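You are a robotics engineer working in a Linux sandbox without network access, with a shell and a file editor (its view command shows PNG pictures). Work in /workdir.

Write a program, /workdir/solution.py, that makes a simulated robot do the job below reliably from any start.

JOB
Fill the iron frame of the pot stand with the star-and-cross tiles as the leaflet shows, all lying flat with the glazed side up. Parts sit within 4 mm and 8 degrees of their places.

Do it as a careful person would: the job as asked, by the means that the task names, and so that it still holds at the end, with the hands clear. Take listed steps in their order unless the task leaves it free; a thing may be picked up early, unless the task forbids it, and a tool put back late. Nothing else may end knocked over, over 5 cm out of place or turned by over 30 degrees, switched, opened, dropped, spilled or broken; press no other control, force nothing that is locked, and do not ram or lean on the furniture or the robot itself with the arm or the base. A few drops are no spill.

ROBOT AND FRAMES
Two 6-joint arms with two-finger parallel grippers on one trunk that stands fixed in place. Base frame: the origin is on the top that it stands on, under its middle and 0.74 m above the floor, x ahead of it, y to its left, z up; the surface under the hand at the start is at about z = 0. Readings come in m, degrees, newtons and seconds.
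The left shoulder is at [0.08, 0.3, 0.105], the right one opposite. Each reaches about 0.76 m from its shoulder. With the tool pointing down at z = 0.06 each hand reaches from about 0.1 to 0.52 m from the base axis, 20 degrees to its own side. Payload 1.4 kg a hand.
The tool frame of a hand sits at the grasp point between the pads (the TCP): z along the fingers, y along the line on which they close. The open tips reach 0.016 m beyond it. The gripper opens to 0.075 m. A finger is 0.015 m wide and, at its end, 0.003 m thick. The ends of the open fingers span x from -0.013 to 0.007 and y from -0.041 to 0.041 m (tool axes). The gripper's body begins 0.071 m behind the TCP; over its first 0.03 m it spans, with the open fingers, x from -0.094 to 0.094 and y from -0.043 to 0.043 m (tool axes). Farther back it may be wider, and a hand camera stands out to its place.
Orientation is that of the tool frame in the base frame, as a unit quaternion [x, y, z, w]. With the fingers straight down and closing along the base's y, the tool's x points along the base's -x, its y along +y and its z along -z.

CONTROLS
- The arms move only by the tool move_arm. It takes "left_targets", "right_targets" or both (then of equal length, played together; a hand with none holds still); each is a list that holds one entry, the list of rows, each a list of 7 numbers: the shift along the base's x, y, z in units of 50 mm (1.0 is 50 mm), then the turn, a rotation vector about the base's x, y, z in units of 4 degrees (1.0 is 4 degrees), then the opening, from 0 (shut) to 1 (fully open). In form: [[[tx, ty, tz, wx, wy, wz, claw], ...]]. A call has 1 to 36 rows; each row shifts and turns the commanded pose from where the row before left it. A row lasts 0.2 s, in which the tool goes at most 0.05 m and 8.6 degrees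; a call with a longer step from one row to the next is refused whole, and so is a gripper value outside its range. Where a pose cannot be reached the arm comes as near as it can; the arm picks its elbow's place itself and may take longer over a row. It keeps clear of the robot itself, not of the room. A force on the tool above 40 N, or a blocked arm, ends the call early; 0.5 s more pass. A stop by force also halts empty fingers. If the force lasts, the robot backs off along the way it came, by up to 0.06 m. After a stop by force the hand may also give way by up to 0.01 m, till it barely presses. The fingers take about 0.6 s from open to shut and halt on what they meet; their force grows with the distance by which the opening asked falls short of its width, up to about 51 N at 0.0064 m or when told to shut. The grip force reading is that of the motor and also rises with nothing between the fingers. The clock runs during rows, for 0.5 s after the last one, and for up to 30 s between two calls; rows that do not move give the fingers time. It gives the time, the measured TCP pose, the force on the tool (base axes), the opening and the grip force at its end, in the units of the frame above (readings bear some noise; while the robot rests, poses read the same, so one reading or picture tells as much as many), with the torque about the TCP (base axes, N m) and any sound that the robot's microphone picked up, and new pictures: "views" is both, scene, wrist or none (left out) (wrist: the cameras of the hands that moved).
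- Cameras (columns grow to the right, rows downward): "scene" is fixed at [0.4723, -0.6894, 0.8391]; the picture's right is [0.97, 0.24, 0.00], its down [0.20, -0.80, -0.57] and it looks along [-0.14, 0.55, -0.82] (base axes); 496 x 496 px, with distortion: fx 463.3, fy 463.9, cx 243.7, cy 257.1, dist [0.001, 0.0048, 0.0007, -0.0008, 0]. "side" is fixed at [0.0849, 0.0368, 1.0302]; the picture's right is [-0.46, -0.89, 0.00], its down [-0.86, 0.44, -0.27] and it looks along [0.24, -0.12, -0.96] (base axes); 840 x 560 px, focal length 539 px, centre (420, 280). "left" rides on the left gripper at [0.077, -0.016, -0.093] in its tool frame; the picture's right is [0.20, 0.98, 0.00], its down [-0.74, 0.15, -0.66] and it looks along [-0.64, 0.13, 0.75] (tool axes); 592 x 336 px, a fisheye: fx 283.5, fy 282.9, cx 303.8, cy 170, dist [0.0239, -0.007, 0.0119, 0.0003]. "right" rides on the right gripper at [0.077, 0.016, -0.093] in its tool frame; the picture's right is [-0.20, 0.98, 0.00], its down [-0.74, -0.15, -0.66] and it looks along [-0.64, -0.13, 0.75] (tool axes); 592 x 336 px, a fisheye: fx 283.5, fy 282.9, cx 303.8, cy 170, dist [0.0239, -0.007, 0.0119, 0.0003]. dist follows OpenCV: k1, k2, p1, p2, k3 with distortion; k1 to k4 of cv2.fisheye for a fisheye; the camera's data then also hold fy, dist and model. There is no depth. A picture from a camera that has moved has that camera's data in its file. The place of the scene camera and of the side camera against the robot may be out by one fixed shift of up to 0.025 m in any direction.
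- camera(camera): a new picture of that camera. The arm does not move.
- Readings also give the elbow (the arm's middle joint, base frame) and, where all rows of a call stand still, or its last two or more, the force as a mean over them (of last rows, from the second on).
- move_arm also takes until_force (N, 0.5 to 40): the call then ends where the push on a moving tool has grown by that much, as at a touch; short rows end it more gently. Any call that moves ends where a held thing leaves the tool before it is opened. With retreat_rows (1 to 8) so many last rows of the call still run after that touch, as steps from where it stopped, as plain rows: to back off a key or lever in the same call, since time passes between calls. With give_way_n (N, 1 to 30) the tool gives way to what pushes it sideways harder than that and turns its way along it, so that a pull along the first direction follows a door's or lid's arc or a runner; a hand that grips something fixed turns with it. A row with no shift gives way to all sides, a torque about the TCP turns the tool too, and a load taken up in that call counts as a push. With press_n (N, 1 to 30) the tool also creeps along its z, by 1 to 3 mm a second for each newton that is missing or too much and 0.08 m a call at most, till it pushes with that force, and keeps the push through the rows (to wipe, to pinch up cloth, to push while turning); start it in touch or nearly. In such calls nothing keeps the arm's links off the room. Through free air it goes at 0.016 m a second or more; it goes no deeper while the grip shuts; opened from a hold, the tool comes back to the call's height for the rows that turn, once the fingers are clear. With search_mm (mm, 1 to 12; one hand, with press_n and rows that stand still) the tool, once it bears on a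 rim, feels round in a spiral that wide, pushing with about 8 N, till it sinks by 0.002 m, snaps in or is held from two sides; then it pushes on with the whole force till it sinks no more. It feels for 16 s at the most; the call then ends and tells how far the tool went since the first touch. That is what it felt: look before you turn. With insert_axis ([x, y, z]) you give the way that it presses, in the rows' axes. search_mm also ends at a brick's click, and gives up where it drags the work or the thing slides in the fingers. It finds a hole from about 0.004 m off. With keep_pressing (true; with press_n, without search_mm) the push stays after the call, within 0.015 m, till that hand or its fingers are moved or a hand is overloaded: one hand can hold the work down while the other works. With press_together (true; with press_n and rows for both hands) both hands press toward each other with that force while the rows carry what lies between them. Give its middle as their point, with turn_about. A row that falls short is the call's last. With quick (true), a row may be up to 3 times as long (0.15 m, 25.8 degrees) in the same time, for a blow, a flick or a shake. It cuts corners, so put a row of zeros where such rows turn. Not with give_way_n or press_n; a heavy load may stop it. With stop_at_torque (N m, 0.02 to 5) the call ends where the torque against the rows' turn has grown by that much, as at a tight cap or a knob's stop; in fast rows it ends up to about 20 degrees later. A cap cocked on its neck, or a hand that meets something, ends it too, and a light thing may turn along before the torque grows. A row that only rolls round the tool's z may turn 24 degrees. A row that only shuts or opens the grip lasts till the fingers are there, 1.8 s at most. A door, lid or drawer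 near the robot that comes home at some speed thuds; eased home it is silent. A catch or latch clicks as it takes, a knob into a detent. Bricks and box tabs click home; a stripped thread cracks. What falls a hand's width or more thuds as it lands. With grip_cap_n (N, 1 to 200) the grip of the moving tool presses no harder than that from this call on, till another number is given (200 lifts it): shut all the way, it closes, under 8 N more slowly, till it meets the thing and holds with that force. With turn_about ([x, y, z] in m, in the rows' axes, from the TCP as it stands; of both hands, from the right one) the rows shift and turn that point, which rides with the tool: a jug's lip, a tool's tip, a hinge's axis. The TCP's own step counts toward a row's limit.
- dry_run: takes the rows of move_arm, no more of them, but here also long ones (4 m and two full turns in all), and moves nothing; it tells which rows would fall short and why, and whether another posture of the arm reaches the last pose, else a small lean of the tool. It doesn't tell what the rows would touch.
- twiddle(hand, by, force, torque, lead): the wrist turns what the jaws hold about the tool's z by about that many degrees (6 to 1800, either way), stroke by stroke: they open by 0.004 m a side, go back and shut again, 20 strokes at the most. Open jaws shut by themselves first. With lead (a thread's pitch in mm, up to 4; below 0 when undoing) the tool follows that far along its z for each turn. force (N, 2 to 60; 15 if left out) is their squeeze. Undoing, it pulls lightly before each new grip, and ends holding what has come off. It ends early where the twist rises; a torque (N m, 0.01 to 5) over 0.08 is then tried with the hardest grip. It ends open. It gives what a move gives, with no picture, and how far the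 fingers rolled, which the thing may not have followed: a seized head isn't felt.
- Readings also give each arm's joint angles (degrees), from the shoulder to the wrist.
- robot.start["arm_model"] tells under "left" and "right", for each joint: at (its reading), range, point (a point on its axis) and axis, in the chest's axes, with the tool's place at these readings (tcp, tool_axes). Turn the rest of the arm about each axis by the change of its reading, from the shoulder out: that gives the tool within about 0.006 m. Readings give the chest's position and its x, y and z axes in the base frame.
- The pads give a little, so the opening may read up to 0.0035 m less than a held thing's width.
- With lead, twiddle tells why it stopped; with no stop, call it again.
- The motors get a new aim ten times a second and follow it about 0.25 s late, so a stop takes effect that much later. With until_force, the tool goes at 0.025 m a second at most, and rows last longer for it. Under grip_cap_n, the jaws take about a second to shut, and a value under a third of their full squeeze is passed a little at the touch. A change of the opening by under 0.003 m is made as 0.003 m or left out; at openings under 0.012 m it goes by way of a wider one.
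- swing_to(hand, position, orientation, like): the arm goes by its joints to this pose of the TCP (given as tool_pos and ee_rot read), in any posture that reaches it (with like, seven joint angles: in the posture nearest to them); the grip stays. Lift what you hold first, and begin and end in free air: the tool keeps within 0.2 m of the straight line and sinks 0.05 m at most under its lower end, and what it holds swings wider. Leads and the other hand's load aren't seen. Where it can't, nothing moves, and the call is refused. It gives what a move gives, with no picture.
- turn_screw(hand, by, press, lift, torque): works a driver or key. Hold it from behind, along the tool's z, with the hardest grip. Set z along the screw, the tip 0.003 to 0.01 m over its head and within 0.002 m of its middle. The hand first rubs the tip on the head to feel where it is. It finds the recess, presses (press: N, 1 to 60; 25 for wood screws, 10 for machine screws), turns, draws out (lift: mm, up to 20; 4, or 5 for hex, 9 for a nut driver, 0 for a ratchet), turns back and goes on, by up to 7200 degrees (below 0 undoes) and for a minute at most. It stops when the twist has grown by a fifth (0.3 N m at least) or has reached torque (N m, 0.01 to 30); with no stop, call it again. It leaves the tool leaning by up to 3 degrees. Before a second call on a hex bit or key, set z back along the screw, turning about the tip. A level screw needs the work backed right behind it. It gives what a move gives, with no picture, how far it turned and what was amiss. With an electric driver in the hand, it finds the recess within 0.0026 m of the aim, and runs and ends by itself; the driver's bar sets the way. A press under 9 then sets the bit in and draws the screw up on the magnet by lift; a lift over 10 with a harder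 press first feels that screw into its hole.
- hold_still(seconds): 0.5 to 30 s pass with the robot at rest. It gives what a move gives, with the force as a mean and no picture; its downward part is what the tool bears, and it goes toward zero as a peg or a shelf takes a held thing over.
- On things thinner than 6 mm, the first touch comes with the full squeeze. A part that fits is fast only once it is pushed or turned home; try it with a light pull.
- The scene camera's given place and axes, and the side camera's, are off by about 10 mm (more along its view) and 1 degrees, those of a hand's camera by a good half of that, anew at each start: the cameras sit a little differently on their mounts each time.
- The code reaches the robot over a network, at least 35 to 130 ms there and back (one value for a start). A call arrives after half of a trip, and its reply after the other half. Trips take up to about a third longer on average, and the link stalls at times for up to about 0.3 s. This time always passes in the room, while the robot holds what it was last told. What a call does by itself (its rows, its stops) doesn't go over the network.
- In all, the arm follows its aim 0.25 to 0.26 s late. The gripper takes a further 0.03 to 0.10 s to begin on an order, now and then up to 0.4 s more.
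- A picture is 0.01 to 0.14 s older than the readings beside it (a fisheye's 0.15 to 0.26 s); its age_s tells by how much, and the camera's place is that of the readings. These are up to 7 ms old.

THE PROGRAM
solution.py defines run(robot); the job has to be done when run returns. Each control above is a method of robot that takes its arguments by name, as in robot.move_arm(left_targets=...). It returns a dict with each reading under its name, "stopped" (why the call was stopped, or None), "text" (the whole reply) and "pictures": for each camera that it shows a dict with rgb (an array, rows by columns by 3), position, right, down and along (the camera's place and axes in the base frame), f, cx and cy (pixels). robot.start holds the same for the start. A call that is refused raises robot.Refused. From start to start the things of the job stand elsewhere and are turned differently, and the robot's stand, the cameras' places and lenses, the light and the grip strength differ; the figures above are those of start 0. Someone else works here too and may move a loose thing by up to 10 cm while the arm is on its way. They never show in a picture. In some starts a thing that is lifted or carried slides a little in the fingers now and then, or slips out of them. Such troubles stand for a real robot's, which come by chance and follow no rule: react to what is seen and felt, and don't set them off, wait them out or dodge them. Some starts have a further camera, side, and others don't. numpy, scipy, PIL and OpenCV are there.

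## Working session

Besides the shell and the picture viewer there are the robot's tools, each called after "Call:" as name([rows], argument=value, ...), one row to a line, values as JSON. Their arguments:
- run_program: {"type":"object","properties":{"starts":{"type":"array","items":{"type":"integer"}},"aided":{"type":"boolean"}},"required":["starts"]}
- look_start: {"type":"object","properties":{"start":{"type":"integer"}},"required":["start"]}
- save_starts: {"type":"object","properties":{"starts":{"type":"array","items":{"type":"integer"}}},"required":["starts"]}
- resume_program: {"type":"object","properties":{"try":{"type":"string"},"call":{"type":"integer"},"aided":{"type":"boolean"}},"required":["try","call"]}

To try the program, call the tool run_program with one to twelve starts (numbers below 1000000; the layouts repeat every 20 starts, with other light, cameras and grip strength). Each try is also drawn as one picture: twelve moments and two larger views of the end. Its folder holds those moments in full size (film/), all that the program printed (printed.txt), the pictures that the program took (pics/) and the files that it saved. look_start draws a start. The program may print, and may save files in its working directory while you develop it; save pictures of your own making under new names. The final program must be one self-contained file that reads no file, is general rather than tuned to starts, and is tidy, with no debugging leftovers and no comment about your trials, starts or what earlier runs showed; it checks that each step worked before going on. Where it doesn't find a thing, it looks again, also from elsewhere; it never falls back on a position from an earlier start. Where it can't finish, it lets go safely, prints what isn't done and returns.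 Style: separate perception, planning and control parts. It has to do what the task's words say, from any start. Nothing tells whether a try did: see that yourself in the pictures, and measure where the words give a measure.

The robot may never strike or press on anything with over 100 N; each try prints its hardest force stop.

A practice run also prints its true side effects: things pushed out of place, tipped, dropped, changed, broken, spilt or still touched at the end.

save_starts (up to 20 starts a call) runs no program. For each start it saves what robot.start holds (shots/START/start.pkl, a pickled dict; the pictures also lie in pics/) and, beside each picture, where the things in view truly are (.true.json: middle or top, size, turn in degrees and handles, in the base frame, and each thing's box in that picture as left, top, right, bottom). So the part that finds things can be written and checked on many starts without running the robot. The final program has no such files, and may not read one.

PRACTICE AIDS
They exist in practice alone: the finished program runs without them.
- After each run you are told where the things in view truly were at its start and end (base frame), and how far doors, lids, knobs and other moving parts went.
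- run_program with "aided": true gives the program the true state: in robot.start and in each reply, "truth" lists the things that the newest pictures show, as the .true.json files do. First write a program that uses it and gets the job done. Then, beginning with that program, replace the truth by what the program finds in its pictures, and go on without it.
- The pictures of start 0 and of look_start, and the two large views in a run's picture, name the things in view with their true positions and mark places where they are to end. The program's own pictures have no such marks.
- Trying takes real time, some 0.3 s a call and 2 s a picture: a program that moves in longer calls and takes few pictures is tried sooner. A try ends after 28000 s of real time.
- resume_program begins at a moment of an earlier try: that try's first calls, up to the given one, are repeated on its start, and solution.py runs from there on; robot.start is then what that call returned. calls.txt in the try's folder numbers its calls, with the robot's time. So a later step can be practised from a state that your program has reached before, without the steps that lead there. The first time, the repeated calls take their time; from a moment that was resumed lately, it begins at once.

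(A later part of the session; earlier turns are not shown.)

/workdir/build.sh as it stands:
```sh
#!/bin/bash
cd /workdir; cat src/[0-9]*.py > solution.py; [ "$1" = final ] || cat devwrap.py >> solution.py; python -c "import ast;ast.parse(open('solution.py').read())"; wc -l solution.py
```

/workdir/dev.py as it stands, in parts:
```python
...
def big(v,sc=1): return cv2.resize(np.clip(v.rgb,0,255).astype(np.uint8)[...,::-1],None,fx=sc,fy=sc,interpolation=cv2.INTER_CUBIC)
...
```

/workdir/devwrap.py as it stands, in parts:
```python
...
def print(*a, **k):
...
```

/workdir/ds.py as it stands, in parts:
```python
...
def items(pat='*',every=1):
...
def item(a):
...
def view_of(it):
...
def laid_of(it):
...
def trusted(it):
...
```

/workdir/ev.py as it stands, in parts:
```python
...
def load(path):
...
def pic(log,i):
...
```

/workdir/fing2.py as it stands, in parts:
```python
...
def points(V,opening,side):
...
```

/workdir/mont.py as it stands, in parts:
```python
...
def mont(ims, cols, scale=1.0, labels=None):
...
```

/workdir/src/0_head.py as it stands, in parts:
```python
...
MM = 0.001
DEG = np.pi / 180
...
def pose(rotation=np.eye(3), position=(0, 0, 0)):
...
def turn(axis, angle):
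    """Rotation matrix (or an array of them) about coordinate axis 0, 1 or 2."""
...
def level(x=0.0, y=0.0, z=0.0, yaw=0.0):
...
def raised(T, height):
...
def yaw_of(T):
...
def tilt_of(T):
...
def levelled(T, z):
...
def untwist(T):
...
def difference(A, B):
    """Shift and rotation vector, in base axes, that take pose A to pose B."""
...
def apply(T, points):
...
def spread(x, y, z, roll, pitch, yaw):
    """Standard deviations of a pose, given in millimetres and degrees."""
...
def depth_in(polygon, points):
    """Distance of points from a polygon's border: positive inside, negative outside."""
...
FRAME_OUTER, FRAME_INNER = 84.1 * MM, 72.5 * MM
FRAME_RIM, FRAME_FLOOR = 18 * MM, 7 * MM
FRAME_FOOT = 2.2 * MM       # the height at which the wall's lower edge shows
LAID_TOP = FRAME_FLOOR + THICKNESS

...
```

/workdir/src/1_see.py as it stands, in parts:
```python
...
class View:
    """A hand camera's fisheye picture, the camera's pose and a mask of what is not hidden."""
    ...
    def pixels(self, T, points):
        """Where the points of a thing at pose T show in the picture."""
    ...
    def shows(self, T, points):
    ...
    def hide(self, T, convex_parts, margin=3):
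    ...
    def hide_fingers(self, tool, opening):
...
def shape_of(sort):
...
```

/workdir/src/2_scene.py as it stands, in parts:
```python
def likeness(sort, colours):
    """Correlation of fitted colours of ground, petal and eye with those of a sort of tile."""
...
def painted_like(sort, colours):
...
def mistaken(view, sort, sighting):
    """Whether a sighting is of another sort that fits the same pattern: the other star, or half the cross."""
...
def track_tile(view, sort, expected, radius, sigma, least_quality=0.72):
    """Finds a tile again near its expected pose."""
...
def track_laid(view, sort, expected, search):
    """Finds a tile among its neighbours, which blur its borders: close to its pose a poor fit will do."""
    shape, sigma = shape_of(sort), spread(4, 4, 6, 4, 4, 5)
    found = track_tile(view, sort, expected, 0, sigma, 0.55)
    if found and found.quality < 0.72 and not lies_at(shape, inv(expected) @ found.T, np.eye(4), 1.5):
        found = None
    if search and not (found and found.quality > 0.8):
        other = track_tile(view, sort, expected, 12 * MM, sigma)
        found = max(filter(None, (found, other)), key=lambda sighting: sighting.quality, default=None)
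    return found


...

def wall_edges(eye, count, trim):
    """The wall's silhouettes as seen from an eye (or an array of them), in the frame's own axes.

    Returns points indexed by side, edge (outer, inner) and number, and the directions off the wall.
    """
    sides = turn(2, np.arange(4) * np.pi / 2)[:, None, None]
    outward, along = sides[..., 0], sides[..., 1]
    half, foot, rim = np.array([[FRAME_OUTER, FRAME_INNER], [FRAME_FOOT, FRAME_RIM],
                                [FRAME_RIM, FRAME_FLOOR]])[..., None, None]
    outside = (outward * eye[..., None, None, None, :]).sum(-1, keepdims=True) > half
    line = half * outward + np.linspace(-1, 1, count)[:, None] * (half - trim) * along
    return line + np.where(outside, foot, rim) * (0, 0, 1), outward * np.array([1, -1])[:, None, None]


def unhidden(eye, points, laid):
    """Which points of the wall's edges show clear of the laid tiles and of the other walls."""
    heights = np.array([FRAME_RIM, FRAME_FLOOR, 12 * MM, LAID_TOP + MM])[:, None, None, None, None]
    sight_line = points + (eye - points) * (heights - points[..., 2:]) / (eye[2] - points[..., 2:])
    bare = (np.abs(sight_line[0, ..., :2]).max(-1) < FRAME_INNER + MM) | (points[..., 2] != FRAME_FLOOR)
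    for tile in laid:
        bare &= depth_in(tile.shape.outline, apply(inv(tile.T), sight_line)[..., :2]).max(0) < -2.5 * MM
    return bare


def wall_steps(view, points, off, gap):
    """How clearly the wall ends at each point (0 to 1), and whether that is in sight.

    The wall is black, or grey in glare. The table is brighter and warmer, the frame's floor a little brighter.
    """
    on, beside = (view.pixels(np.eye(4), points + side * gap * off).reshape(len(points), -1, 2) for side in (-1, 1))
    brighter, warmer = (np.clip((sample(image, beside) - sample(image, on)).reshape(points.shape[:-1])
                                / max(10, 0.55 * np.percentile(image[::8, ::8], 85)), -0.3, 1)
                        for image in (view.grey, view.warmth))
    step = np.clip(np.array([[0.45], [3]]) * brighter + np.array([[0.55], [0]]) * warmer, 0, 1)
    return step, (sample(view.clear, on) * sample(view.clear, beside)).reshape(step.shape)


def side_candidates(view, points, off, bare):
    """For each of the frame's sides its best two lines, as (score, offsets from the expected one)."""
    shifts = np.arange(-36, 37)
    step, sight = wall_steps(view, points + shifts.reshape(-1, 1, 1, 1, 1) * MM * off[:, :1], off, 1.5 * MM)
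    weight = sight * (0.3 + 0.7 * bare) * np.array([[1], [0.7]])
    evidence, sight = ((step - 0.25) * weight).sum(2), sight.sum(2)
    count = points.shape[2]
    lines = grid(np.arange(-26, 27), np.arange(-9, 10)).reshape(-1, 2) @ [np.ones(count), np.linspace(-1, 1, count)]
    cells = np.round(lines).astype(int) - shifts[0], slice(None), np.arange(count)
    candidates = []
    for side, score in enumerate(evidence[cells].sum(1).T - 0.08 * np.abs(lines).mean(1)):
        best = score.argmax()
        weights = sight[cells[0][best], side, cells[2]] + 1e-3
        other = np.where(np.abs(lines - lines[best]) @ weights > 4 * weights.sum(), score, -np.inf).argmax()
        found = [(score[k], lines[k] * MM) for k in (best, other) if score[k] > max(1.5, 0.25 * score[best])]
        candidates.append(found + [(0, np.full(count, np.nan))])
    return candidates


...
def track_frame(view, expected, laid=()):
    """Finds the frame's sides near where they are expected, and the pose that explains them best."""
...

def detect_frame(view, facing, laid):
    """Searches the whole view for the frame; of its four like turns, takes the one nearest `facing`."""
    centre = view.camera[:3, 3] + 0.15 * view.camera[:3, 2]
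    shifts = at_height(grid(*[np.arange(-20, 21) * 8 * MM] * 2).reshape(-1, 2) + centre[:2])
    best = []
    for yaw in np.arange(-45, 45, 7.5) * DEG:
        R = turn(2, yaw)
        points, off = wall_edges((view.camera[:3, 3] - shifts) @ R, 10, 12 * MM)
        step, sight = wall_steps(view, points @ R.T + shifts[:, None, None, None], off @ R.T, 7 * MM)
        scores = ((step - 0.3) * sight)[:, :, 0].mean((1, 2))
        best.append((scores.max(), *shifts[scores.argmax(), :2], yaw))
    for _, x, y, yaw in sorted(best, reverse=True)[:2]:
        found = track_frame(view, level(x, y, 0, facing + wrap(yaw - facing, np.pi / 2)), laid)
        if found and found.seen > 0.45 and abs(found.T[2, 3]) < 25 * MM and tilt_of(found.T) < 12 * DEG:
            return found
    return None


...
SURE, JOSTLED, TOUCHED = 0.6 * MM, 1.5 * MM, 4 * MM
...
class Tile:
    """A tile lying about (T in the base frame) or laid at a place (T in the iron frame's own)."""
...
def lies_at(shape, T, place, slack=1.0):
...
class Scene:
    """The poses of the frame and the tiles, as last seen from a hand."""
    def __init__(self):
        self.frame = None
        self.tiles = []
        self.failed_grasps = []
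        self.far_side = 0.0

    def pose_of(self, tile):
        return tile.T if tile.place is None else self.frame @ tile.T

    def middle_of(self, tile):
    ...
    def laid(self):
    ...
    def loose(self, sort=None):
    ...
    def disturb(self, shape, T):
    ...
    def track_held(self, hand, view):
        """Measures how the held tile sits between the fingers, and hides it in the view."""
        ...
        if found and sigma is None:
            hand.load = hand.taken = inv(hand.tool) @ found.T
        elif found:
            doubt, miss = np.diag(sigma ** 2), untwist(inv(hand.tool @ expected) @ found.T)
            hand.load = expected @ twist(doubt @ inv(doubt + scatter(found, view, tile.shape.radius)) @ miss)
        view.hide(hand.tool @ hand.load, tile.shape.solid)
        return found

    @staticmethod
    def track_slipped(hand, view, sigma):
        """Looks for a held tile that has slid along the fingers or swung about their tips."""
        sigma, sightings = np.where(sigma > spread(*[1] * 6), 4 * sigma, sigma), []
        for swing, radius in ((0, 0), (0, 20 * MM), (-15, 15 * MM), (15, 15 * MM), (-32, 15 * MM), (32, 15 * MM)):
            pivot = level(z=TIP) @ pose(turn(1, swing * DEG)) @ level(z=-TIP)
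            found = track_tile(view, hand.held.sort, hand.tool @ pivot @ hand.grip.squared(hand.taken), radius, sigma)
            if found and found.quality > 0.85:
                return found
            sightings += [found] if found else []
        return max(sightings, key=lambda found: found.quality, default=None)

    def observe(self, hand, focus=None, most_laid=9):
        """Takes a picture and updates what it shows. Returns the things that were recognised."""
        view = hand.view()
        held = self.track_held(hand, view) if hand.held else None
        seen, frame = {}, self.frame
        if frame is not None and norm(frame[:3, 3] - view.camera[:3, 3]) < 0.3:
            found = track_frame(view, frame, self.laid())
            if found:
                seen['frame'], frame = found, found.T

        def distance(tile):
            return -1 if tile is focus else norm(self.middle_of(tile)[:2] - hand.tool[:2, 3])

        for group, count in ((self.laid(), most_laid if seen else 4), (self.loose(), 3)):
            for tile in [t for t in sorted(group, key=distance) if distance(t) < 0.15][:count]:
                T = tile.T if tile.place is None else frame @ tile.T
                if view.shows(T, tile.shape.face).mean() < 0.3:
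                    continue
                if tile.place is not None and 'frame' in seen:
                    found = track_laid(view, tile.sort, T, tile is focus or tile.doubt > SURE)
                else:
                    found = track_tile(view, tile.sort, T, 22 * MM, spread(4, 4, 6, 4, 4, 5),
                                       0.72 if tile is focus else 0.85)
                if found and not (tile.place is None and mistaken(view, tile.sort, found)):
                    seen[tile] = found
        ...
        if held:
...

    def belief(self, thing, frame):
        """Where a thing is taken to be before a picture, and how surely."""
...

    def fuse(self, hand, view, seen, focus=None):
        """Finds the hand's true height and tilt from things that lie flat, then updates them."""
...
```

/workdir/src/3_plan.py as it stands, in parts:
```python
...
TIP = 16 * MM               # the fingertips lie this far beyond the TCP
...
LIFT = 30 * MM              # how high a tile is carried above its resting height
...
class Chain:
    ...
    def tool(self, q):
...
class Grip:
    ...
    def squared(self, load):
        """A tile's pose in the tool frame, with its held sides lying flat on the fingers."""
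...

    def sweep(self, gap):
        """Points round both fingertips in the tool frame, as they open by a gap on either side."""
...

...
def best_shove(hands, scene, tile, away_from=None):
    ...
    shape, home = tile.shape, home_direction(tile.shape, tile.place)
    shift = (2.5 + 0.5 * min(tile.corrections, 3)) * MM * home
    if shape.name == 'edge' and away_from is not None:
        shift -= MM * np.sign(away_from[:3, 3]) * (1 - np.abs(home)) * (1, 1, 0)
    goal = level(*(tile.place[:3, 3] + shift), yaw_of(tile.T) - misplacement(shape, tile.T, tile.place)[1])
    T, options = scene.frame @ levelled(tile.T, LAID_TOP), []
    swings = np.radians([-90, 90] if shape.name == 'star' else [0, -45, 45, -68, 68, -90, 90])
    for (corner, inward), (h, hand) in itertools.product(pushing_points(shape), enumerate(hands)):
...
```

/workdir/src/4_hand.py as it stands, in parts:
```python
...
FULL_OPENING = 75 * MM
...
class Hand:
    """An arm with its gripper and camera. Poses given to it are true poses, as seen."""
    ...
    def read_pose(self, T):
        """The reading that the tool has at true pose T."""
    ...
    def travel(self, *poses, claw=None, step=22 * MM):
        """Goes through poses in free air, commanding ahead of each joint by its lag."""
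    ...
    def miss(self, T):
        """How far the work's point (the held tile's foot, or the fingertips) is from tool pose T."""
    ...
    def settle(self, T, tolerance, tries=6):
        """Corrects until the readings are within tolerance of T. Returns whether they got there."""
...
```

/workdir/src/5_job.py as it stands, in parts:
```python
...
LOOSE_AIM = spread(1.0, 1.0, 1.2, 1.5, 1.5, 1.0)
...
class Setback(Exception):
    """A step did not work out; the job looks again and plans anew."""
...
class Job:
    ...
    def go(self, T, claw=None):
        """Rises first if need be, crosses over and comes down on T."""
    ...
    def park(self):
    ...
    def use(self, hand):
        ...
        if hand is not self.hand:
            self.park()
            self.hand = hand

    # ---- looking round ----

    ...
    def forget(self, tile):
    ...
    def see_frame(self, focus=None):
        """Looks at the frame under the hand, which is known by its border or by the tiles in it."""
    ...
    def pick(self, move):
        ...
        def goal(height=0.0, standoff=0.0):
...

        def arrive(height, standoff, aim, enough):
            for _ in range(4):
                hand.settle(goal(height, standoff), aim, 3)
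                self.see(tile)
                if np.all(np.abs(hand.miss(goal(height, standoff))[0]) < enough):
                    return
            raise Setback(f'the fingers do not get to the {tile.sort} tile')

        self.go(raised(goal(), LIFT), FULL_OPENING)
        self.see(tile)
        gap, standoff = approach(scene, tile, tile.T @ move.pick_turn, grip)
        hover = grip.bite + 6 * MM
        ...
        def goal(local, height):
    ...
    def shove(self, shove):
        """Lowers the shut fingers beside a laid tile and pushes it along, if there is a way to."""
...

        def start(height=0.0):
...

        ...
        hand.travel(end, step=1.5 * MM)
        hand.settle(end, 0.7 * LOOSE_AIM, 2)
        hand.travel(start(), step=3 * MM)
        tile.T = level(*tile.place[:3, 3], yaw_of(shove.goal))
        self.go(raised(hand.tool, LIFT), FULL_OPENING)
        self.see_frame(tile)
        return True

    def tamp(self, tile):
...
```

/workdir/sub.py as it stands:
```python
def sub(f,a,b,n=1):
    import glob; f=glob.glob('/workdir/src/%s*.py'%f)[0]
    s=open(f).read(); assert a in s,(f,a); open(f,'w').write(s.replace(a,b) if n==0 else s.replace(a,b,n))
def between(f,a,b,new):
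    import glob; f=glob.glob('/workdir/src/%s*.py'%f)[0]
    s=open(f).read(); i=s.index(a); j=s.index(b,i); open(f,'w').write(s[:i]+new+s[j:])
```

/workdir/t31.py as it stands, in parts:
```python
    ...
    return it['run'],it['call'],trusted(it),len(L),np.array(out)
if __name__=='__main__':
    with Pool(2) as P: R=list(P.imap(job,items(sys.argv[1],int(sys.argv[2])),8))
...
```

```bash
cd /workdir && cat > e2.py <<'E'
from sub import *
between('2','def wall_edges(','def wall_steps(','''def wall_edges(eye, count, trim):
    """The wall's borders as seen from an eye (or an array of them), in the frame's own axes.

    Returns points indexed by side, edge (toward the table, toward the floor) and number,
    and the directions that lead off the wall.
    """
    sides = turn(2, np.arange(4) * np.pi / 2)[:, None, None]
    outward, along = sides[..., 0], sides[..., 1]
    half, near, far = np.array([[FRAME_OUTER, FRAME_INNER], [OUTER_FOOT, INNER_FOOT],
                                [FRAME_RIM, INNER_FOOT]])[..., None, None]
    outside = (outward * eye[..., None, None, None, :]).sum(-1, keepdims=True) > half
    line = half * outward + np.linspace(-1, 1, count)[:, None] * (half - trim) * along
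    return line + np.where(outside, near, far) * (0, 0, 1), outward * np.array([1, -1])[:, None, None]


def unhidden(eye, points, laid):
    """Which points of the wall's borders show clear of the laid tiles and of the wall itself."""
    heights = np.array([FRAME_RIM, FRAME_FLOOR, 12 * MM, LAID_TOP + MM]).reshape(-1, 1, 1, 1, 1)
    sight_line = points + (eye - points) * (heights - points[..., 2:]) / (eye[2] - points[..., 2:])
    bare = (np.abs(sight_line[0, ..., :2]).max(-1) < FRAME_INNER - 0.5 * MM) | [[True], [False]]
    for tile in laid:
        bare &= depth_in(tile.shape.outline, apply(inv(tile.T), sight_line)[..., :2]).max(0) < -2.5 * MM
    return bare


''')
sub('0','''FRAME_FOOT = 2.2 * MM       # the height at which the wall's lower edge shows
''','''OUTER_FOOT, INNER_FOOT = 2.2 * MM, 7.4 * MM     # the heights at which the wall's lower edges show
''')
sub('2','weight = sight * (0.3 + 0.7 * bare) * np.array([[1], [0.7]])','weight = sight * np.where(bare, [[1], [0.7]], [[0.3], [0]])')
between('2','    def observe(','    def belief(','''    def nearest(self, hand, tiles, focus, count):
        def distance(tile):
            return -1 if tile is focus else norm(self.middle_of(tile)[:2] - hand.tool[:2, 3])

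        return [tile for tile in sorted(tiles, key=distance) if distance(tile) < 0.15][:count]

    def sight_work(self, view, tiles, focus):
        """Sightings of the frame and of tiles laid in it.

        Where tiles are missed, the frame may be elsewhere than its border suggests: the pose wins
        that more sightings agree with.
        """
        def sightings(frame, border):
            found = {tile: track_laid(view, tile.sort, frame @ tile.T, tile is focus or tile.doubt > SURE)
                     for tile in tiles if view.shows(frame @ tile.T, tile.shape.face).mean() > 0.3}
            return {thing: sighting for thing, sighting in {**found, 'frame': border}.items() if sighting}

        border = track_frame(view, self.frame, self.laid())
        frame = border.T if border else self.frame
        seen = sightings(frame, border)
        shares = {tile: view.shows(frame @ tile.T, tile.shape.face).mean() for tile in tiles}
        plain = sorted((tile for tile in tiles if shares[tile] > 0.5), key=lambda t: -shares[t] * t.shape.radius)
        if sum(tile in seen and lies_at(tile.shape, seen[tile].T, frame @ tile.T, 2) for tile in plain) > len(plain) / 2:
            return seen
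        for tile in plain[:4]:
            found = track_tile(view, tile.sort, frame @ tile.T, 28 * MM, spread(4, 4, 6, 4, 4, 5), 0.85)
            if found and tile.flat and painted_like(tile.sort, found.colours):
                other = levelled(found.T @ inv(tile.T), found.T[2, 3] - LAID_TOP)
                border = track_frame(view, other, self.laid())
                agrees = border and norm(apply(border.T, tile.T[:3, 3]) - found.T[:3, 3]) < 3 * MM + tile.doubt
                rival = sightings(border.T, border) if agrees else sightings(other, None)
                if len(rival) > len(seen):
                    return rival
        return seen

    def observe(self, hand, focus=None, most_laid=9):
        """Takes a picture and updates what it shows. Returns the things that were recognised."""
        view = hand.view()
        held = self.track_held(hand, view) if hand.held else None
        seen = {}
        if self.frame is not None and norm(self.frame[:3, 3] - view.camera[:3, 3]) < 0.3:
            seen = self.sight_work(view, self.nearest(hand, self.laid(), focus, most_laid), focus)
        for tile in self.nearest(hand, self.loose(), focus, 3):
            if view.shows(tile.T, tile.shape.face).mean() > 0.3:
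                found = track_tile(view, tile.sort, tile.T, 22 * MM, spread(4, 4, 6, 4, 4, 5),
                                   0.72 if tile is focus else 0.85)
                if found and not mistaken(view, tile.sort, found):
                    seen[tile] = found
        self.fuse(hand, view, seen, focus)
        if held:
            seen[hand.held] = held
        return seen

''')
E
python e2.py; cat > t33.py <<'E'
from ds import *
from multiprocessing import Pool
cv2.setNumThreads(1)
START=pickle.load(open('shots/0/start.pkl','rb'))
class R: start=START
def trial(it,d,e):
    o=it['o']; h=Hand(R,o['side']); h.mount=o['mount']; h.error=o['error'].copy(); h.read=h.read_pose(o['tool']); h.error=h.error+e; h.doubt=np.diag(spread(0,0,2.6,.9,.9,0)[2:5]**2)
    sc=Scene(); sc.frame=level(d[0],d[1])@o['frame']@level(yaw=d[2]); sc.tiles=laid_of(it); sc.far_side=1
    v=view_of(it); v.camera=h.tool@h.mount; h.view=lambda:v
    t0=time.time(); seen=sc.observe(h); dt=time.time()-t0
    ok='frame' in seen or sum(t in seen for t in sc.laid())>=2
    p=apply(inv(sc.frame)@h.tool,np.array([0,0,.02]))
    return p*1e3,ok,'frame' in seen,len(seen),dt
def job(it):
    rng=np.random.default_rng(it['call']); old=apply(inv(it['o']['frame'])@it['o']['tool'],np.array([0,0,.02]))*1e3
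    out=[trial(it,k*spread(7,7,0,0,0,1.5)[[0,1,5]]*rng.normal(size=3),k*spread(0,0,2,.8,.8,0)[2:5]*rng.normal(size=3)) for k in (0,1)]
    return it['run'],it['call'],len(laid_of(it)),old,out
if __name__=='__main__':
    src=[item(a) for a in sys.argv[1:]] if ':' in sys.argv[1] else (i for i in items(sys.argv[1],int(sys.argv[2])) if i['o']['caller']!='search' and i['o']['tool'][2,3]<.1 and norm(i['o']['frame'][:2,3]-i['o']['tool'][:2,3])<.11)
    with Pool(2) as P: Rs=list(P.imap(job,src,4))
    pickle.dump(Rs,open('t33.pkl','wb')); bad=[]
    for run,call,n,old,(a,b) in Rs:
        d=norm(a[0]-b[0]); do=norm(a[0]-old)
        if not(a[1] and b[1]) or d>1.5 or do>3: bad.append('%s:%d(%d)%s%s d%.0f o%.0f'%(run.replace('_start','_'),call,n,*['-' if not x[1] else 'F%d'%x[3] if x[2] else 't%d'%x[3] for x in (a,b)],d,do))
    D=[norm(a[0]-b[0]) for *_,(a,b) in Rs]; print(len(Rs),'bad',len(bad),'spread',np.percentile(D,[50,90,97,99]),'t %.2f'%np.mean([r[4][1][4] for r in Rs])); print(' | '.join(bad[::max(1,len(bad)//50)]))
E
time python t33.py '*' 4
```

```text
550 bad 24 spread [0.07 0.33 1.04 4.47] t 0.78
007_14:67(0)F1F1 d1 o7 | 007_14:147(1)F1F1 d4 o1 | 007_14:193(2)F1F1 d0 o6 | 007_14:213(2)F1F1 d0 o6 | 007_14:235(2)F1F1 d0 o6 | 007_14:260(2)F1F1 d0 o6 | 007_14:277(2)F1F1 d0 o6 | 007_14:304(2)F1F1 d1 o6 | 009_4:849(10)F8F6 d2 o1 | 009_9:508(7)t4t3 d2 o0 | 009_9:712(6)F4t3 d4 o2 | 009_9:740(6)t4- d5 o1 | 009_9:765(6)t4t2 d8 o1 | 009_9:939(6)F4F4 d2 o1 | 010_9:175(3)F2F1 d7 o7 | 010_9:527(9)F8F8 d0 o12 | 010_9:700(11)t6t6 d0 o19 | 010_9:781(11)t7t7 d0 o17 | 010_9:807(11)t7t7 d0 o18 | 010_9:831(11)t5F2 d17 o17 | 010_9:855(11)F7F2 d17 o18 | 010_9:878(11)F6F6 d0 o18 | 010_9:905(11)t5F2 d17 o17 | 010_9:922(11)t5t5 d0 o17
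real	7m22.147s
user	14m33.721s
sys	0m0.998s
```

```bash
cd /workdir && cat > t34.py <<'E'
from ds import *
import dev
ims=[];SC=1.5
_f=dev.fit_dark_border; _e=dev.fit_edges
rec={}; last={}
def spy(view,im,T,sigma,points,ahead,reaches,**k):
    out=_f(view,im,T,sigma,points,ahead,reaches,**k); rec[id(out[0])]=(points.copy(),last['h'],out); return out
def spy2(view,T,start,sigma,points,hits,normals,scale):
    out=_e(view,T,start,sigma,points,hits,normals,scale); last['h']=(hits,out[2]); return out
dev.fit_dark_border=spy; dev.fit_edges=spy2
for a in sys.argv[1:]:
    it=item(a); rec.clear()
    v=view_of(it); f=track_frame(v,it['o']['frame'],laid_of(it)); im=big(v,SC); im[cv2.resize(v.clear,None,fx=SC,fy=SC)<.5]//=2
    print(a,[[int(x.sum()) for x in r[2][2:]]+[round(r[2][0][2,3]*1e3)] for r in rec.values()],f and (round(f.quality,2),(untwist(inv(it['o']['frame'])@f.T)*[1e3,1e3,1e3,57,57,57]).round(1)))
    if rec:
        pts,h,out=rec[id(f.T)] if f else list(rec.values())[0]
        for u in v.pixels(out[0],pts): cv2.circle(im,tuple(np.round(u*SC+.25).astype(int)),0,(255,255,0),-1)
        for u,m in zip(*h): cv2.circle(im,tuple(np.round(u*SC+.25).astype(int)),1,(0,255,0) if abs(m)<.8 else (0,0,255),-1)
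    ims.append(im[:428])
cv2.imwrite('v/a.png',mont(ims,2))
E
python t34.py 007_start14:147 007_start14:193 010_start9:175 009_start9:712 009_start9:740 009_start9:765
```

```text
007_start14:147 [[126, 1, 143, 0]] (np.float64(0.87), array([ 0.3,  0.9,  0.3,  0. ,  0.1, -0. ]))
007_start14:193 [[98, 4, 133, 7], [97, 3, 131, 7], [76, 2, 109, 4], [97, 3, 132, 7], [88, 1, 120, 7], [69, 2, 101, 4], [79, 2, 114, 4], [58, 6, 107, 0]] (np.float64(0.61), array([-3.7,  1.8,  6.8,  0.5, -0.2,  0.2]))
010_start9:175 [[102, 0, 102, -7], [79, 11, 100, -2], [78, 11, 99, -2], [55, 29, 104, -2], [55, 28, 103, -2], [56, 27, 103, -2], [67, 23, 104, -2], [82, 11, 103, -2]] (np.float64(0.83), array([ 5.2,  0.8, -6.5,  0.1, -0.1,  0. ]))
009_start9:712 [[52, 5, 98, 2], [38, 8, 85, 2], [47, 6, 92, 2], [49, 8, 101, 1], [52, 5, 97, 2], [30, 12, 82, 2], [30, 12, 86, 0], [42, 8, 89, 1]] (np.float64(0.48), array([-2.3, -2.4,  1.6,  0.3,  0.1,  0.2]))
009_start9:740 [[34, 7, 83, 0], [27, 10, 72, 1], [34, 7, 83, 0], [27, 10, 72, 1], [34, 7, 83, 0], [34, 7, 83, 0], [34, 7, 83, 0], [23, 15, 73, 0]] None
009_start9:765 [[11, 15, 62, 1], [25, 18, 80, -1], [14, 17, 61, -1], [27, 16, 76, 0], [11, 15, 62, 1], [25, 18, 80, -1], [11, 15, 62, 1], [14, 17, 61, -1]] None
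```

View /workdir/v/a.png

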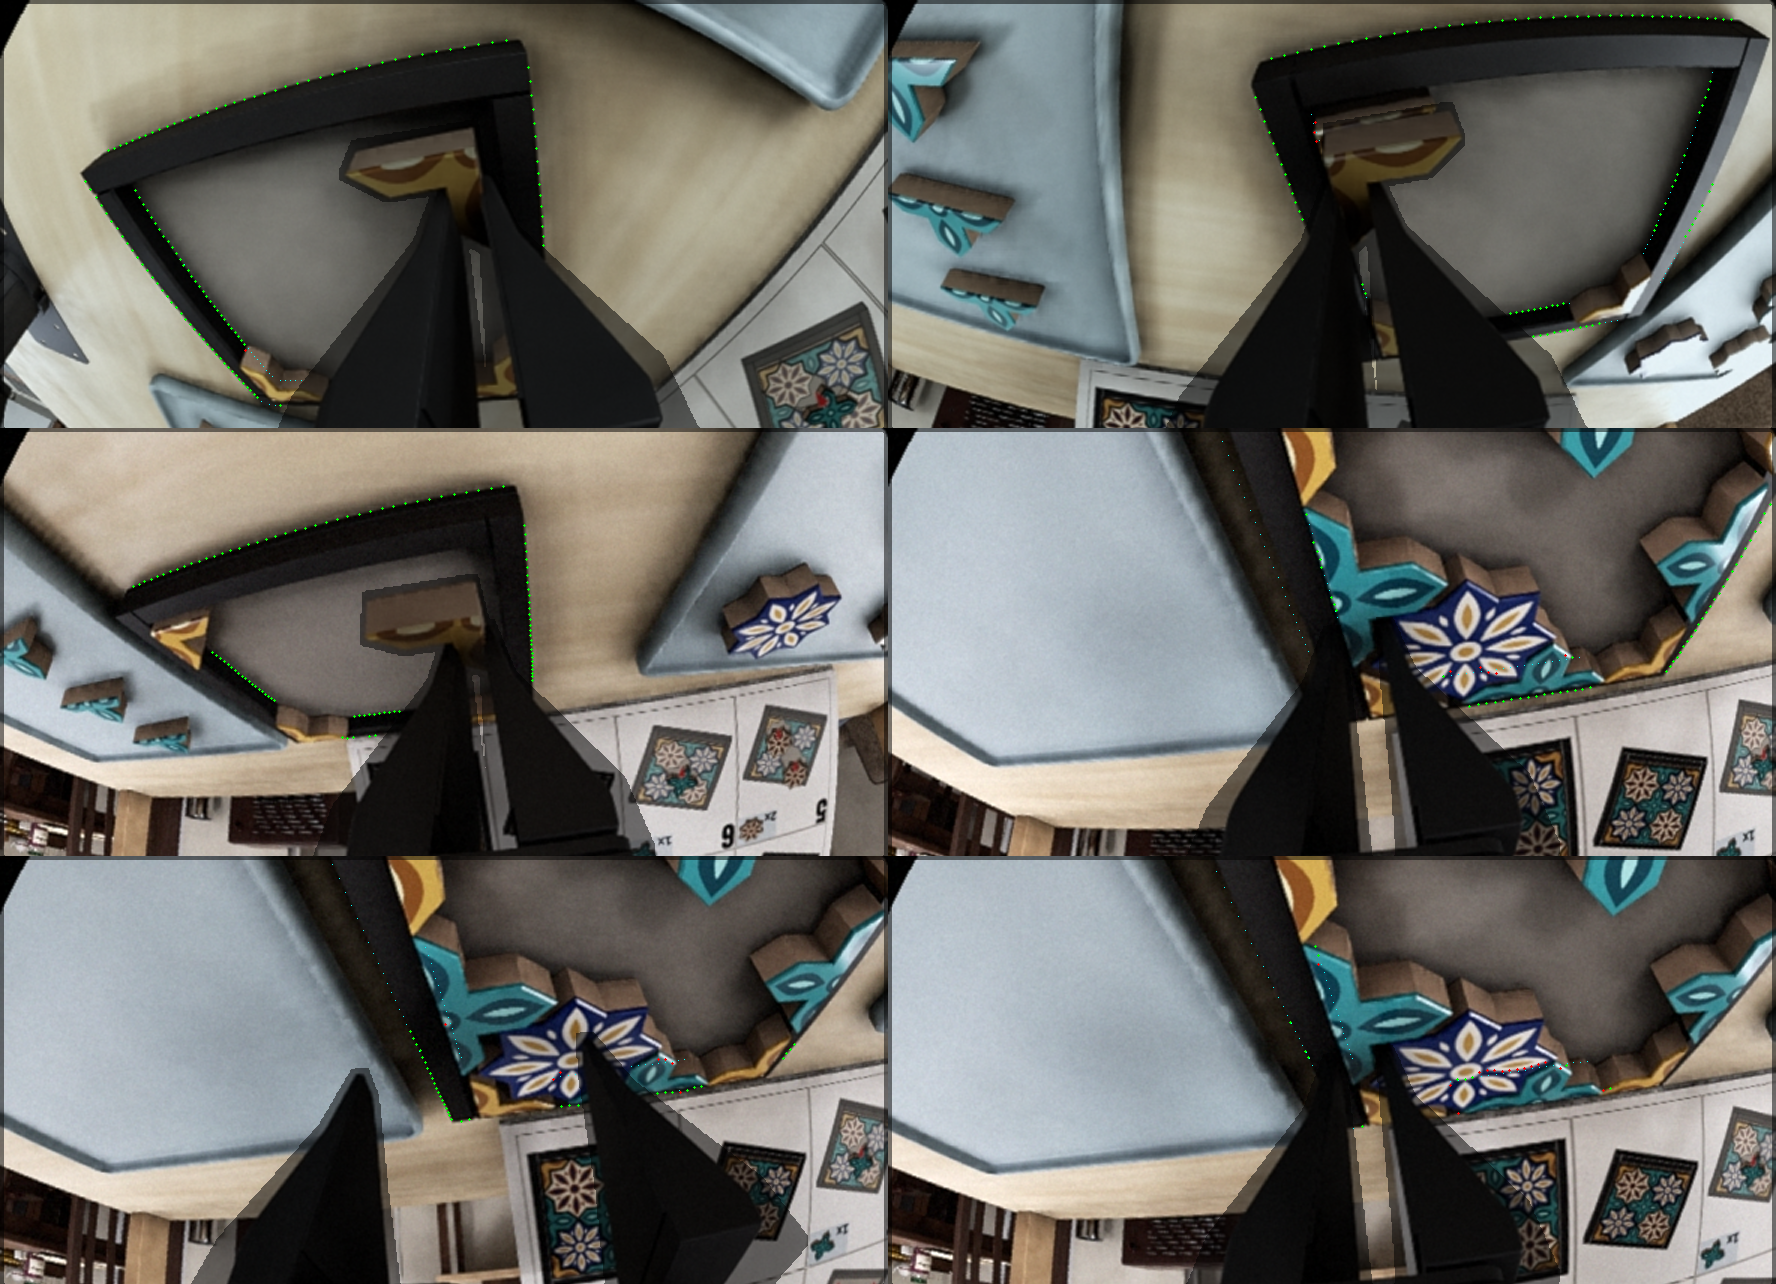

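```bash
cd /workdir && python t27.py 010_start10 392 406; python t16.py 010_start10 393 399 407 | grep -o "^[0-9]*\|[a-z]*\[1,-1\][^|]*\|ted\[0,-1\][^|]*" | tr '\n' ' '; echo; python - <<'E'
from t16 import *
st,log,ev=load('runs/010_start10')
for i in range(392,408):
    kw,r=log[i-1]; print(i,'truth' if r.get('truth') else '',np.round(np.array(kw['right_targets'][0])[:,:3]*50,1).tolist())
E
```

```text
392 [-1.  -0.1 18.9] yaw 0.6 tilt 0.3 w 48.8 F [4.3, -0.1, -1.5] elbow 64
393 [-1.2 -0.  19.1] yaw 0.7 tilt 0.3 w 48.8 F [3.2, -0.5, -2.1] elbow 64
394 [-1.  -0.1 16.3] yaw 0.8 tilt 0.4 w 48.8 F [-3.6, -0.5, -0.4] elbow 64
395 [-1.5  0.2 14. ] yaw 1.1 tilt 0.7 w 48.8 F [-2.4, 0.5, 0.0] elbow 64
396 [-2.2  0.3 12.9] yaw 1.2 tilt 0.8 w 48.8 F [-3.2, -0.5, 0.2] elbow 64
397 [ 0.9 -0.3 13.5] yaw 0.7 tilt 0.1 w 48.8 F [3.9, -0.4, -1.4] elbow 64
398 [-0.7 -0.1 12.8] yaw 1.0 tilt 0.5 w 48.8 F [-1.7, 0.3, 0.8] elbow 64
399 [-0.4  0.2 13.2] yaw 0.9 tilt 0.5 w 48.8 F [-1.7, -0.5, 0.4] elbow 64
400 [-2.5  0.2 11.2] yaw 1.4 tilt 0.5 w 48.8 F [4.9, -0.3, -1.2] elbow 65
401 [-1.7  0.9 10.1] yaw 0.9 tilt 0.6 w 48.8 F [6.5, -0.4, -0.9] elbow 65
402 [-1.2 -1.  10.2] yaw 0.7 tilt 0.6 w 48.8 F [7.0, -0.6, -1.0] elbow 65
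403 [-1.3 -1.6  9.5] yaw 0.4 tilt 0.9 w 48.8 F [0.8, -0.4, -0.6] elbow 65
404 [-3.1 -1.   9.9] yaw 0.6 tilt 1.0 w 57.9 F [1.6, -1.1, -0.5] elbow 65
405 [-1.4 -1.  32.4] yaw 0.6 tilt 1.1 w 57.9 F [0.3, -0.6, -2.9] elbow 61
406 [-1.1 -1.2 33.3] yaw 0.3 tilt 1.0 w 74.8 F [1.2, 0.3, -1.7] elbow 61
393 yco[1,-1] 1.0 -0.4 0.6(0.4 -0.2 0)  ted[0,-1] -0.8 -0.9 -0.0(-1.4 -0.8 0)  399 yco[1,-1] 1.0 -0.4 0.6(0.4 -0.2 0)  ted[0,-1] -0.9 -0.7 -0.1(-1.4 -0.8 0)  407 yco[1,-1] -3.0 -0.4 0.1(-3.7 -0.3 0)  ted[0,-1] -2.2 -0.3 -0.3(-2.4 -0.6 0)  bst[1,-1] -3.1 -1.4 -1.0(-3.2 -1.3 -1) 
392 truth [[0.4, 2.7, 1.7], [0.0, 0.0, 0.0]]
393 truth [[0.0, 0.0, 0.0]]
394 truth [[1.1, -0.1, -21.4], [0.0, 0.0, 0.0]]
395 truth [[0.7, -0.0, -1.5], [0.0, 0.0, 0.0]]
396 truth [[0.7, 0.0, -0.1], [0.0, 0.0, 0.0]]
397 truth [[4.5, 0.4, 17.8], [0.0, 0.0, 0.0]]
398 truth [[-8.3, -0.6, -18.7], [0.0, 0.0, 0.0]]
399 truth [[0.0, 0.0, 0.0]]
400 truth [[2.8, -2.0, 10.4], [0.0, 0.0, 0.0]]
401 truth [[2.2, 0.3, 1.4], [0.0, 0.0, 0.0]]
402 truth [[0.8, -3.7, 0.7], [0.0, 0.0, 0.0]]
403 truth [[-1.3, -0.1, -5.4]]
404 truth [[0.0, 0.0, -0.0], [0.0, 0.0, 0.0]]
405 truth [[1.7, 0.1, 15.6], [-0.2, -0.0, 5.5], [-0.3, -0.0, 5.5], [-0.4, -0.0, 5.5], [0.0, 0.0, 0.0]]
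406 truth [[0.0, 0.0, 0.0], [0.0, 0.0, 0.0]]
407 truth [[0.0, 0.0, -0.0]]
```

```bash
cd /workdir && cat > e3.py <<'E'
from sub import *
between('2','    @staticmethod\n    def track_slipped','    def nearest(','''    @staticmethod
    def track_slipped(hand, view, sigma):
        """Looks for a held tile that has slid along the fingers or swung about their tips."""
        sort, grip, sightings = hand.held.sort, hand.grip, []
        sigma = np.where(sigma > spread(*[1] * 6), 4 * sigma, sigma)
        for swing, radius in ((0, 0), (0, 20 * MM), (-15, 15 * MM), (15, 15 * MM), (-32, 15 * MM), (32, 15 * MM)):
            pivot = level(z=TIP) @ pose(turn(1, swing * DEG)) @ level(z=-TIP)
            found = track_tile(view, sort, hand.tool @ pivot @ grip.squared(hand.taken), radius, sigma, 0.78)
            if found and painted_like(sort, found.colours) and grip.holds(inv(hand.tool) @ found.T):
                sightings.append(found)
                if found.quality > 0.85:
                    break
        return max(sightings, key=lambda found: found.quality, default=None)

''')
sub('3','''    def sweep(self, gap):''','''    def holds(self, load):
        """Whether a tile at this pose in the tool frame can be between the fingers."""
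        return np.all(np.abs(untwist(load @ self.tool)) < spread(18, 2.5, 15, 12, 60, 8))

    def sweep(self, gap):''')
sub('5','''            self.park()
            self.hand = hand
''','''            self.park()
            self.scene.change_hands(self.hand, hand)
            self.hand = hand
''')
sub('2','''        self.frame = None
        self.tiles = []
''','''        self.frame = None
        self.frame_seen_by = {}
        self.tiles = []
''')
sub('2','''    def pose_of(self, tile):''','''    def change_hands(self, old, new):
        """The two arms disagree by a centimetre or two, so each keeps its own pose of the frame."""
        if self.frame is not None:
            self.frame_seen_by[old] = self.frame
            own = self.frame_seen_by.get(new, self.frame)
            if np.all(np.abs(difference(own, self.frame)) < spread(30, 30, 1, 1, 1, 7)):
                self.frame = own

    def pose_of(self, tile):''')
between('5','        def arrive(','        self.go(raised(goal(), LIFT), FULL_OPENING)','''        def arrive(height, standoff, aim, enough):
            for _ in range(4):
                hand.settle(goal(height, standoff), aim, 3)
                # Between the fingers a tile may be too shaded to be recognised.
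                if tile not in scene.observe(hand, tile) and height:
                    self.forget(tile)
                if np.all(np.abs(hand.miss(goal(height, standoff))[0]) < enough):
                    return
            raise Setback(f'the fingers do not get to the {tile.sort} tile')

''')
sub('3','''    shift = (2.5 + 0.5 * min(tile.corrections, 3)) * MM * home
''','''    shift = (2.5 + 0.5 * min(tile.corrections, 3)) * MM * home
    # A tile that is pressed against a wall would jam instead of sliding along it.
    outward = (tile.T[:3, 3] - tile.place[:3, 3]) * home
    if shape.name == 'star' and outward.min() < -MM:
        shift = np.where(outward > 0.6 * MM, (outward + 0.3 * MM) * home, shift)
''')
sub('5','''        hand.settle(end, 0.7 * LOOSE_AIM, 2)
        hand.travel(start(), step=3 * MM)
''','''        hand.settle(end, 0.7 * LOOSE_AIM, 2)
        if tile.shape.name == 'star':
            back = inv(scene.frame) @ start()
            self.see_frame(tile)
            hand.settle(scene.frame @ shove.goal @ shove.touch, 0.7 * LOOSE_AIM, 2)
        hand.travel(start(), step=3 * MM)
''')
E
python e3.py; grep -n "back = inv" -B12 -A10 src/5_job.py
```

```text
387-        hand.travel(start(PROBE_DEPTH + 5 * MM), step=8 * MM)
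388-        self.see_frame(tile)
389-        hand.settle(start(PROBE_DEPTH + 3 * MM), LOOSE_AIM, 4)
390-        hand.travel(start(), step=3 * MM)
391-        hand.settle(start(), 1.5 * LOOSE_AIM, 2)
392-        scene.disturb(tile.shape, tile.T)
393-        if hand.miss(start())[0][2] < -4.5 * MM:
394-            raise Setback(f'the fingers do not get down beside the {tile.sort} tile')
395-        end = scene.frame @ shove.goal @ shove.touch
396-        hand.travel(end, step=1.5 * MM)
397-        hand.settle(end, 0.7 * LOOSE_AIM, 2)
398-        if tile.shape.name == 'star':
399:            back = inv(scene.frame) @ start()
400-            self.see_frame(tile)
401-            hand.settle(scene.frame @ shove.goal @ shove.touch, 0.7 * LOOSE_AIM, 2)
402-        hand.travel(start(), step=3 * MM)
403-        tile.T = level(*tile.place[:3, 3], yaw_of(shove.goal))
404-        self.go(raised(hand.tool, LIFT), FULL_OPENING)
405-        self.see_frame(tile)
406-        return True
407-
408-    def tamp(self, tile):
409-        """Presses on a tile's highest part with the shut fingers, and draws it toward its place."""
```

```bash
cd /workdir && cat > e4.py <<'E'
from sub import *
between('5','        end = scene.frame @ shove.goal @ shove.touch','        self.go(raised(hand.tool, LIFT), FULL_OPENING)','''        retreat, end = hand.tool, shove.goal @ shove.touch
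        hand.travel(scene.frame @ end, step=1.5 * MM)
        hand.settle(scene.frame @ end, 0.7 * LOOSE_AIM, 2)
        tile.T = level(*tile.place[:3, 3], yaw_of(shove.goal))
        if tile.shape.name == 'star':
            # The arm yields more than its readings tell; the picture shows how much.
            self.see_frame(tile)
            hand.settle(scene.frame @ end, 0.7 * LOOSE_AIM, 2)
            scene.disturb(tile.shape, tile.T)
        hand.travel(retreat, step=3 * MM)
''')
E
python e4.py; ./build.sh; python - <<'E'
from ds import *
# detect_frame sanity and timing
n=ok=0; t0=time.time()
for it in items('010*',12):
    v=view_of(it); f=detect_frame(v,0,laid_of(it)); n+=1; ok+=bool(f)
    if f and norm(f.T[:3,3]-it['o']['frame'][:3,3])>.004: print(it['run'],it['call'],(f.T[:3,3]-it['o']['frame'][:3,3])*1e3,f.quality,f.seen)
print(n,ok,(time.time()-t0)/n)
# from the survey pictures
for p in sorted(glob.glob('runs/009*')+glob.glob('runs/010*')):
    st,log,ev=load(p); out=[]
    for e in ev:
        if e[2]=='obs' and e[3]['caller'] in ('survey','search'):
            o=e[3]; side,pc=pic(log,e[0]-1); v=View(pc,o['tool']@o['mount']); v.hide_fingers(o['tool'],.075)
            L=[Tile(s,inv(o['frame'])@T,False) for s,T,pl,fl,sn in o['tiles'] if pl is not None]
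            f=detect_frame(v,0,L); old=any(s[0]=='frame' for s in o['seen'])
            if f or old: out.append('%s%s'%('o' if old else '-','%.2f/%.1f'%(f.quality,f.seen)+('' if o['frame'] is None or norm(f.T[:2,3]-o['frame'][:2,3])<.004 else '!%.0f'%(norm(f.T[:2,3]-o['frame'][:2,3])*1e3)) if f else 'NONE'))
    print(p[5:],' '.join(out[:14]))
E
```

```text
2126 solution.py
36 29 0.6935360630353292
009_start0 oNONE o0.97/1.0 o0.96/1.2 o0.90/1.0 o0.90/1.0 o0.89/0.8 o0.87/0.8
009_start10 o0.94/1.1 o0.74/1.0
009_start11 o0.92/1.4 o0.98/1.0
009_start4 o0.96/1.1 o0.91/0.9 o0.84/1.4 -0.67/0.5!308 o0.72/0.6
009_start8 o0.91/1.1 o0.84/1.2 o0.85/0.5 o0.85/0.5 o0.90/0.6 o0.95/0.5 o0.93/0.8 o0.98/1.0 o0.84/0.6 o0.97/0.6
009_start9 o0.93/1.2
010_start0 o0.97/1.0 o0.95/1.0 o0.98/1.2 o0.87/0.9 o0.84/0.9 o0.86/0.9 o0.86/0.9 o0.92/0.9 o0.92/0.8 o0.92/0.8 o0.92/0.8 o0.91/0.8 o0.90/0.8 o0.92/0.8
010_start10 o0.96/1.1 o0.76/1.0
010_start9 o0.91/1.1
```

```bash
cd /workdir && cat > t35.py <<'E'
from ev import *
from multiprocessing import Pool
cv2.setNumThreads(1)
def job(p):
    st,log,ev=load(p); out=[]
    Fs=[e[3]['frame'] for e in ev if e[2]=='obs' and e[3]['frame'] is not None]
    for e in ev:
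        if e[2]=='obs' and e[3]['caller'] in ('survey','search','plan_relay','see'):
            o=e[3]
            if o['caller']=='see' and e[0]%3: continue
            side,pc=pic(log,e[0]-1); v=View(pc,o['tool']@o['mount']); v.hide_fingers(o['tool'],.075)
            if o['held']: v.hide(o['tool']@o['load'],shape_of(o['held']).solid)
            L=[Tile(s,inv(o['frame'])@T,False) for s,T,pl,fl,sn in o['tiles'] if pl is not None]
            f=detect_frame(v,0,L); old=any(s[0]=='frame' for s in o['seen']); F=o['frame'] if o['frame'] is not None else Fs[0]
            if f: out.append((p[5:],e[0],norm(f.T[:2,3]-F[:2,3])*1e3,f.quality,f.seen,len(L)))
            elif old and o['caller'] in ('survey','search'): out.append((p[5:],e[0],-1,0,0,len(L)))
    return out
if __name__=='__main__':
    with Pool(2) as P: R=sum(P.map(job,sorted(glob.glob('runs/00[89]*')+glob.glob('runs/01*')),1),[])
    print('false',[(r[0],r[1],round(r[2]),round(r[3],2),round(r[4],2)) for r in R if r[2]>25]); print('missed',[(r[0],r[1],r[5]) for r in R if r[2]<0])
    G=np.array([r[3:5] for r in R if 0<=r[2]<=25]); print(len(G),np.percentile(G,[2,10,25,50],axis=0))
E
time python t35.py
```

```text
false [('008_start3', 90, 290, np.float64(0.55), np.float64(0.47)), ('009_start4', 252, 308, np.float64(0.67), np.float64(0.48)), ('009_start4', 527, 333, np.float64(0.67), np.float64(0.49)), ('009_start4', 1051, 329, np.float64(0.59), np.float64(0.46)), ('010_start10', 635, 320, np.float64(0.66), np.float64(0.46)), ('010_start9', 1045, 221, np.float64(0.73), np.float64(0.49)), ('010_start9', 1236, 223, np.float64(0.7), np.float64(0.48))]
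missed [('009_start0', 10, 0)]
273 [[0.63 0.47]
 [0.74 0.52]
 [0.83 0.61]
 [0.92 0.78]]
real	4m29.671s
user	8m18.708s
sys	0m2.770s
```

```bash
cd /workdir && cat > e5.py <<'E'
from sub import *
sub('2','if found and found.seen > 0.45 and abs(found.T[2, 3]) < 25 * MM and tilt_of(found.T) < 12 * DEG:','if found and found.seen * found.quality > 0.42 and abs(found.T[2, 3]) < 25 * MM and tilt_of(found.T) < 12 * DEG:')
E
python e5.py; cat > t36.py <<'E'
from ds import *
from multiprocessing import Pool
cv2.setNumThreads(1)
def job(it):
    rng=np.random.default_rng(it['call']); v=view_of(it); F=it['o']['frame']; L=laid_of(it); out=[]
    for k in range(3):
        a=rng.integers(4)*np.pi/2+rng.normal()*.25; r=rng.uniform(.028,.1)*(k>0); G=F@level(r*np.cos(a),r*np.sin(a),0,rng.normal()*.04*(k>0))
        g=track_frame(v,G,L)
        out.append((it['run'],it['call'],len(L),k,r*1e3,-1 if g is None else norm(apply(g.T,apply(inv(F),it['o']['tool'][:3,3]))-it['o']['tool'][:3,3])*1e3,g.quality if g else 0,g.seen if g else 0))
    return out
if __name__=='__main__':
    with Pool(2) as P: R=sum(P.imap(job,(i for i in items('*',3) if trusted(i) and i['o']['tool'][2,3]<.1),8),[])
    A=np.array([r[2:] for r in R])
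    for lo,hi in ((0,0),(1,4),(5,8),(9,13)):
        B=A[(A[:,0]>=lo)&(A[:,0]<=hi)]; t=B[(B[:,1]==0)&(B[:,3]>=0)]; f=B[(B[:,1]>0)&(B[:,3]>8)]
        print(lo,hi,'true',len(t),'of',(B[:,1]==0).sum(),'q',np.percentile(t[:,4],[1,5,20,50]),'seen',np.percentile(t[:,5],[1,5,20,50]),'false',len(f),'of',(B[:,1]>0).sum(),'q',np.percentile(f[:,4],[50,80,95,100]) if len(f) else '','seen',np.percentile(f[:,5],[50,80,95,100]) if len(f) else '')
E
time python t36.py
```

```text
0 0 true 24 of 24 q [0.69 0.75 0.84 0.94] seen [0.75 0.84 0.92 1.05] false 2 of 48 q [0.5  0.53 0.54 0.54] seen [0.56 0.56 0.57 0.57]
1 4 true 135 of 135 q [0.57 0.68 0.88 0.96] seen [0.56 0.61 0.72 0.88] false 26 of 270 q [0.51 0.57 0.61 0.64] seen [0.42 0.54 0.58 0.61]
5 8 true 369 of 374 q [0.49 0.61 0.87 0.98] seen [0.29 0.41 0.49 0.63] false 211 of 748 q [0.61 0.69 0.79 0.85] seen [0.31 0.38 0.4  0.57]
9 13 true 140 of 140 q [0.64 0.77 0.89 0.98] seen [0.29 0.33 0.4  0.48] false 80 of 280 q [0.6  0.74 0.83 0.94] seen [0.29 0.34 0.41 0.46]
real	0m48.804s
user	1m35.435s
sys	0m0.498s
```

```bash
cd /workdir && cat > e6.py <<'E'
from sub import *
sub('2','if found and found.seen * found.quality > 0.42 and abs(','if beyond_doubt(found) and abs(')
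sub('2','''def detect_frame(''','''def beyond_doubt(frame):
    """Two parallel sides also fit a frame that has slid along them, and other things too."""
    return frame is not None and frame.quality * frame.seen > 0.42


def detect_frame(''')
sub('2','''            return {thing: sighting for thing, sighting in {**found, 'frame': border}.items() if sighting}
''','''            if any(found.values()) or beyond_doubt(border):
                found['frame'] = border
            return {thing: sighting for thing, sighting in found.items() if sighting}
''')
sub('2','''        found = max(filter(None, (found, other)), key=lambda sighting: sighting.quality, default=None)
    return found
''','''        found = max(filter(None, (found, other)), key=lambda sighting: sighting.quality, default=None)
    return found if found and likeness(sort, found.colours) > 0.2 else None
''')
E
python e6.py; cat > t37.py <<'E'
from t33 import *
def job(it):
    rng=np.random.default_rng(it['call']); old=apply(inv(it['o']['frame'])@it['o']['tool'],np.array([0,0,.02]))*1e3; out=[]
    for k in range(2):
        a=rng.integers(4)*np.pi/2+rng.normal()*.2+yaw_of(it['o']['frame']); r=rng.uniform(.025,.1)*k
        p,ok,F,n,dt=trial(it,[r*np.cos(a),r*np.sin(a),rng.normal()*.03*k],np.zeros(3)); out.append((round(r*1e3),ok,F,n,round(norm(p-old))))
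    return it['run'],it['call'],len(laid_of(it)),out
if __name__=='__main__':
    with Pool(2) as P: R=list(P.imap(job,(i for i in items('*',9) if trusted(i) and i['o']['tool'][2,3]<.1 and norm(i['o']['frame'][:2,3]-i['o']['tool'][:2,3])<.11),4))
    print(len(R),'unmoved rejected',[(r[:3]) for r in R if not r[3][0][1]]); print('moved accepted wrongly',[(r[:3],r[3][1]) for r in R if r[3][1][1] and r[3][1][4]>6])
E
time python t37.py
```

```text
224 unmoved rejected [('007_start14', 230, 2), ('007_start14', 277, 2)]
moved accepted wrongly [(('008_start14', 364, 8), (77, True, True, 3, 75)), (('008_start7', 1381, 7), (51, True, True, 2, 34)), (('008_start7', 2699, 7), (73, True, True, 3, 71)), (('009_start4', 948, 10), (66, True, False, 2, 73)), (('009_start4', 1038, 10), (72, True, False, 2, 72)), (('009_start9', 447, 7), (65, True, False, 2, 66)), (('010_start9', 865, 11), (43, True, True, 5, 18))]
real	3m38.147s
user	7m10.701s
sys	0m0.591s
```

```bash
cd /workdir && ./build.sh
```

```text
2133 solution.py
```

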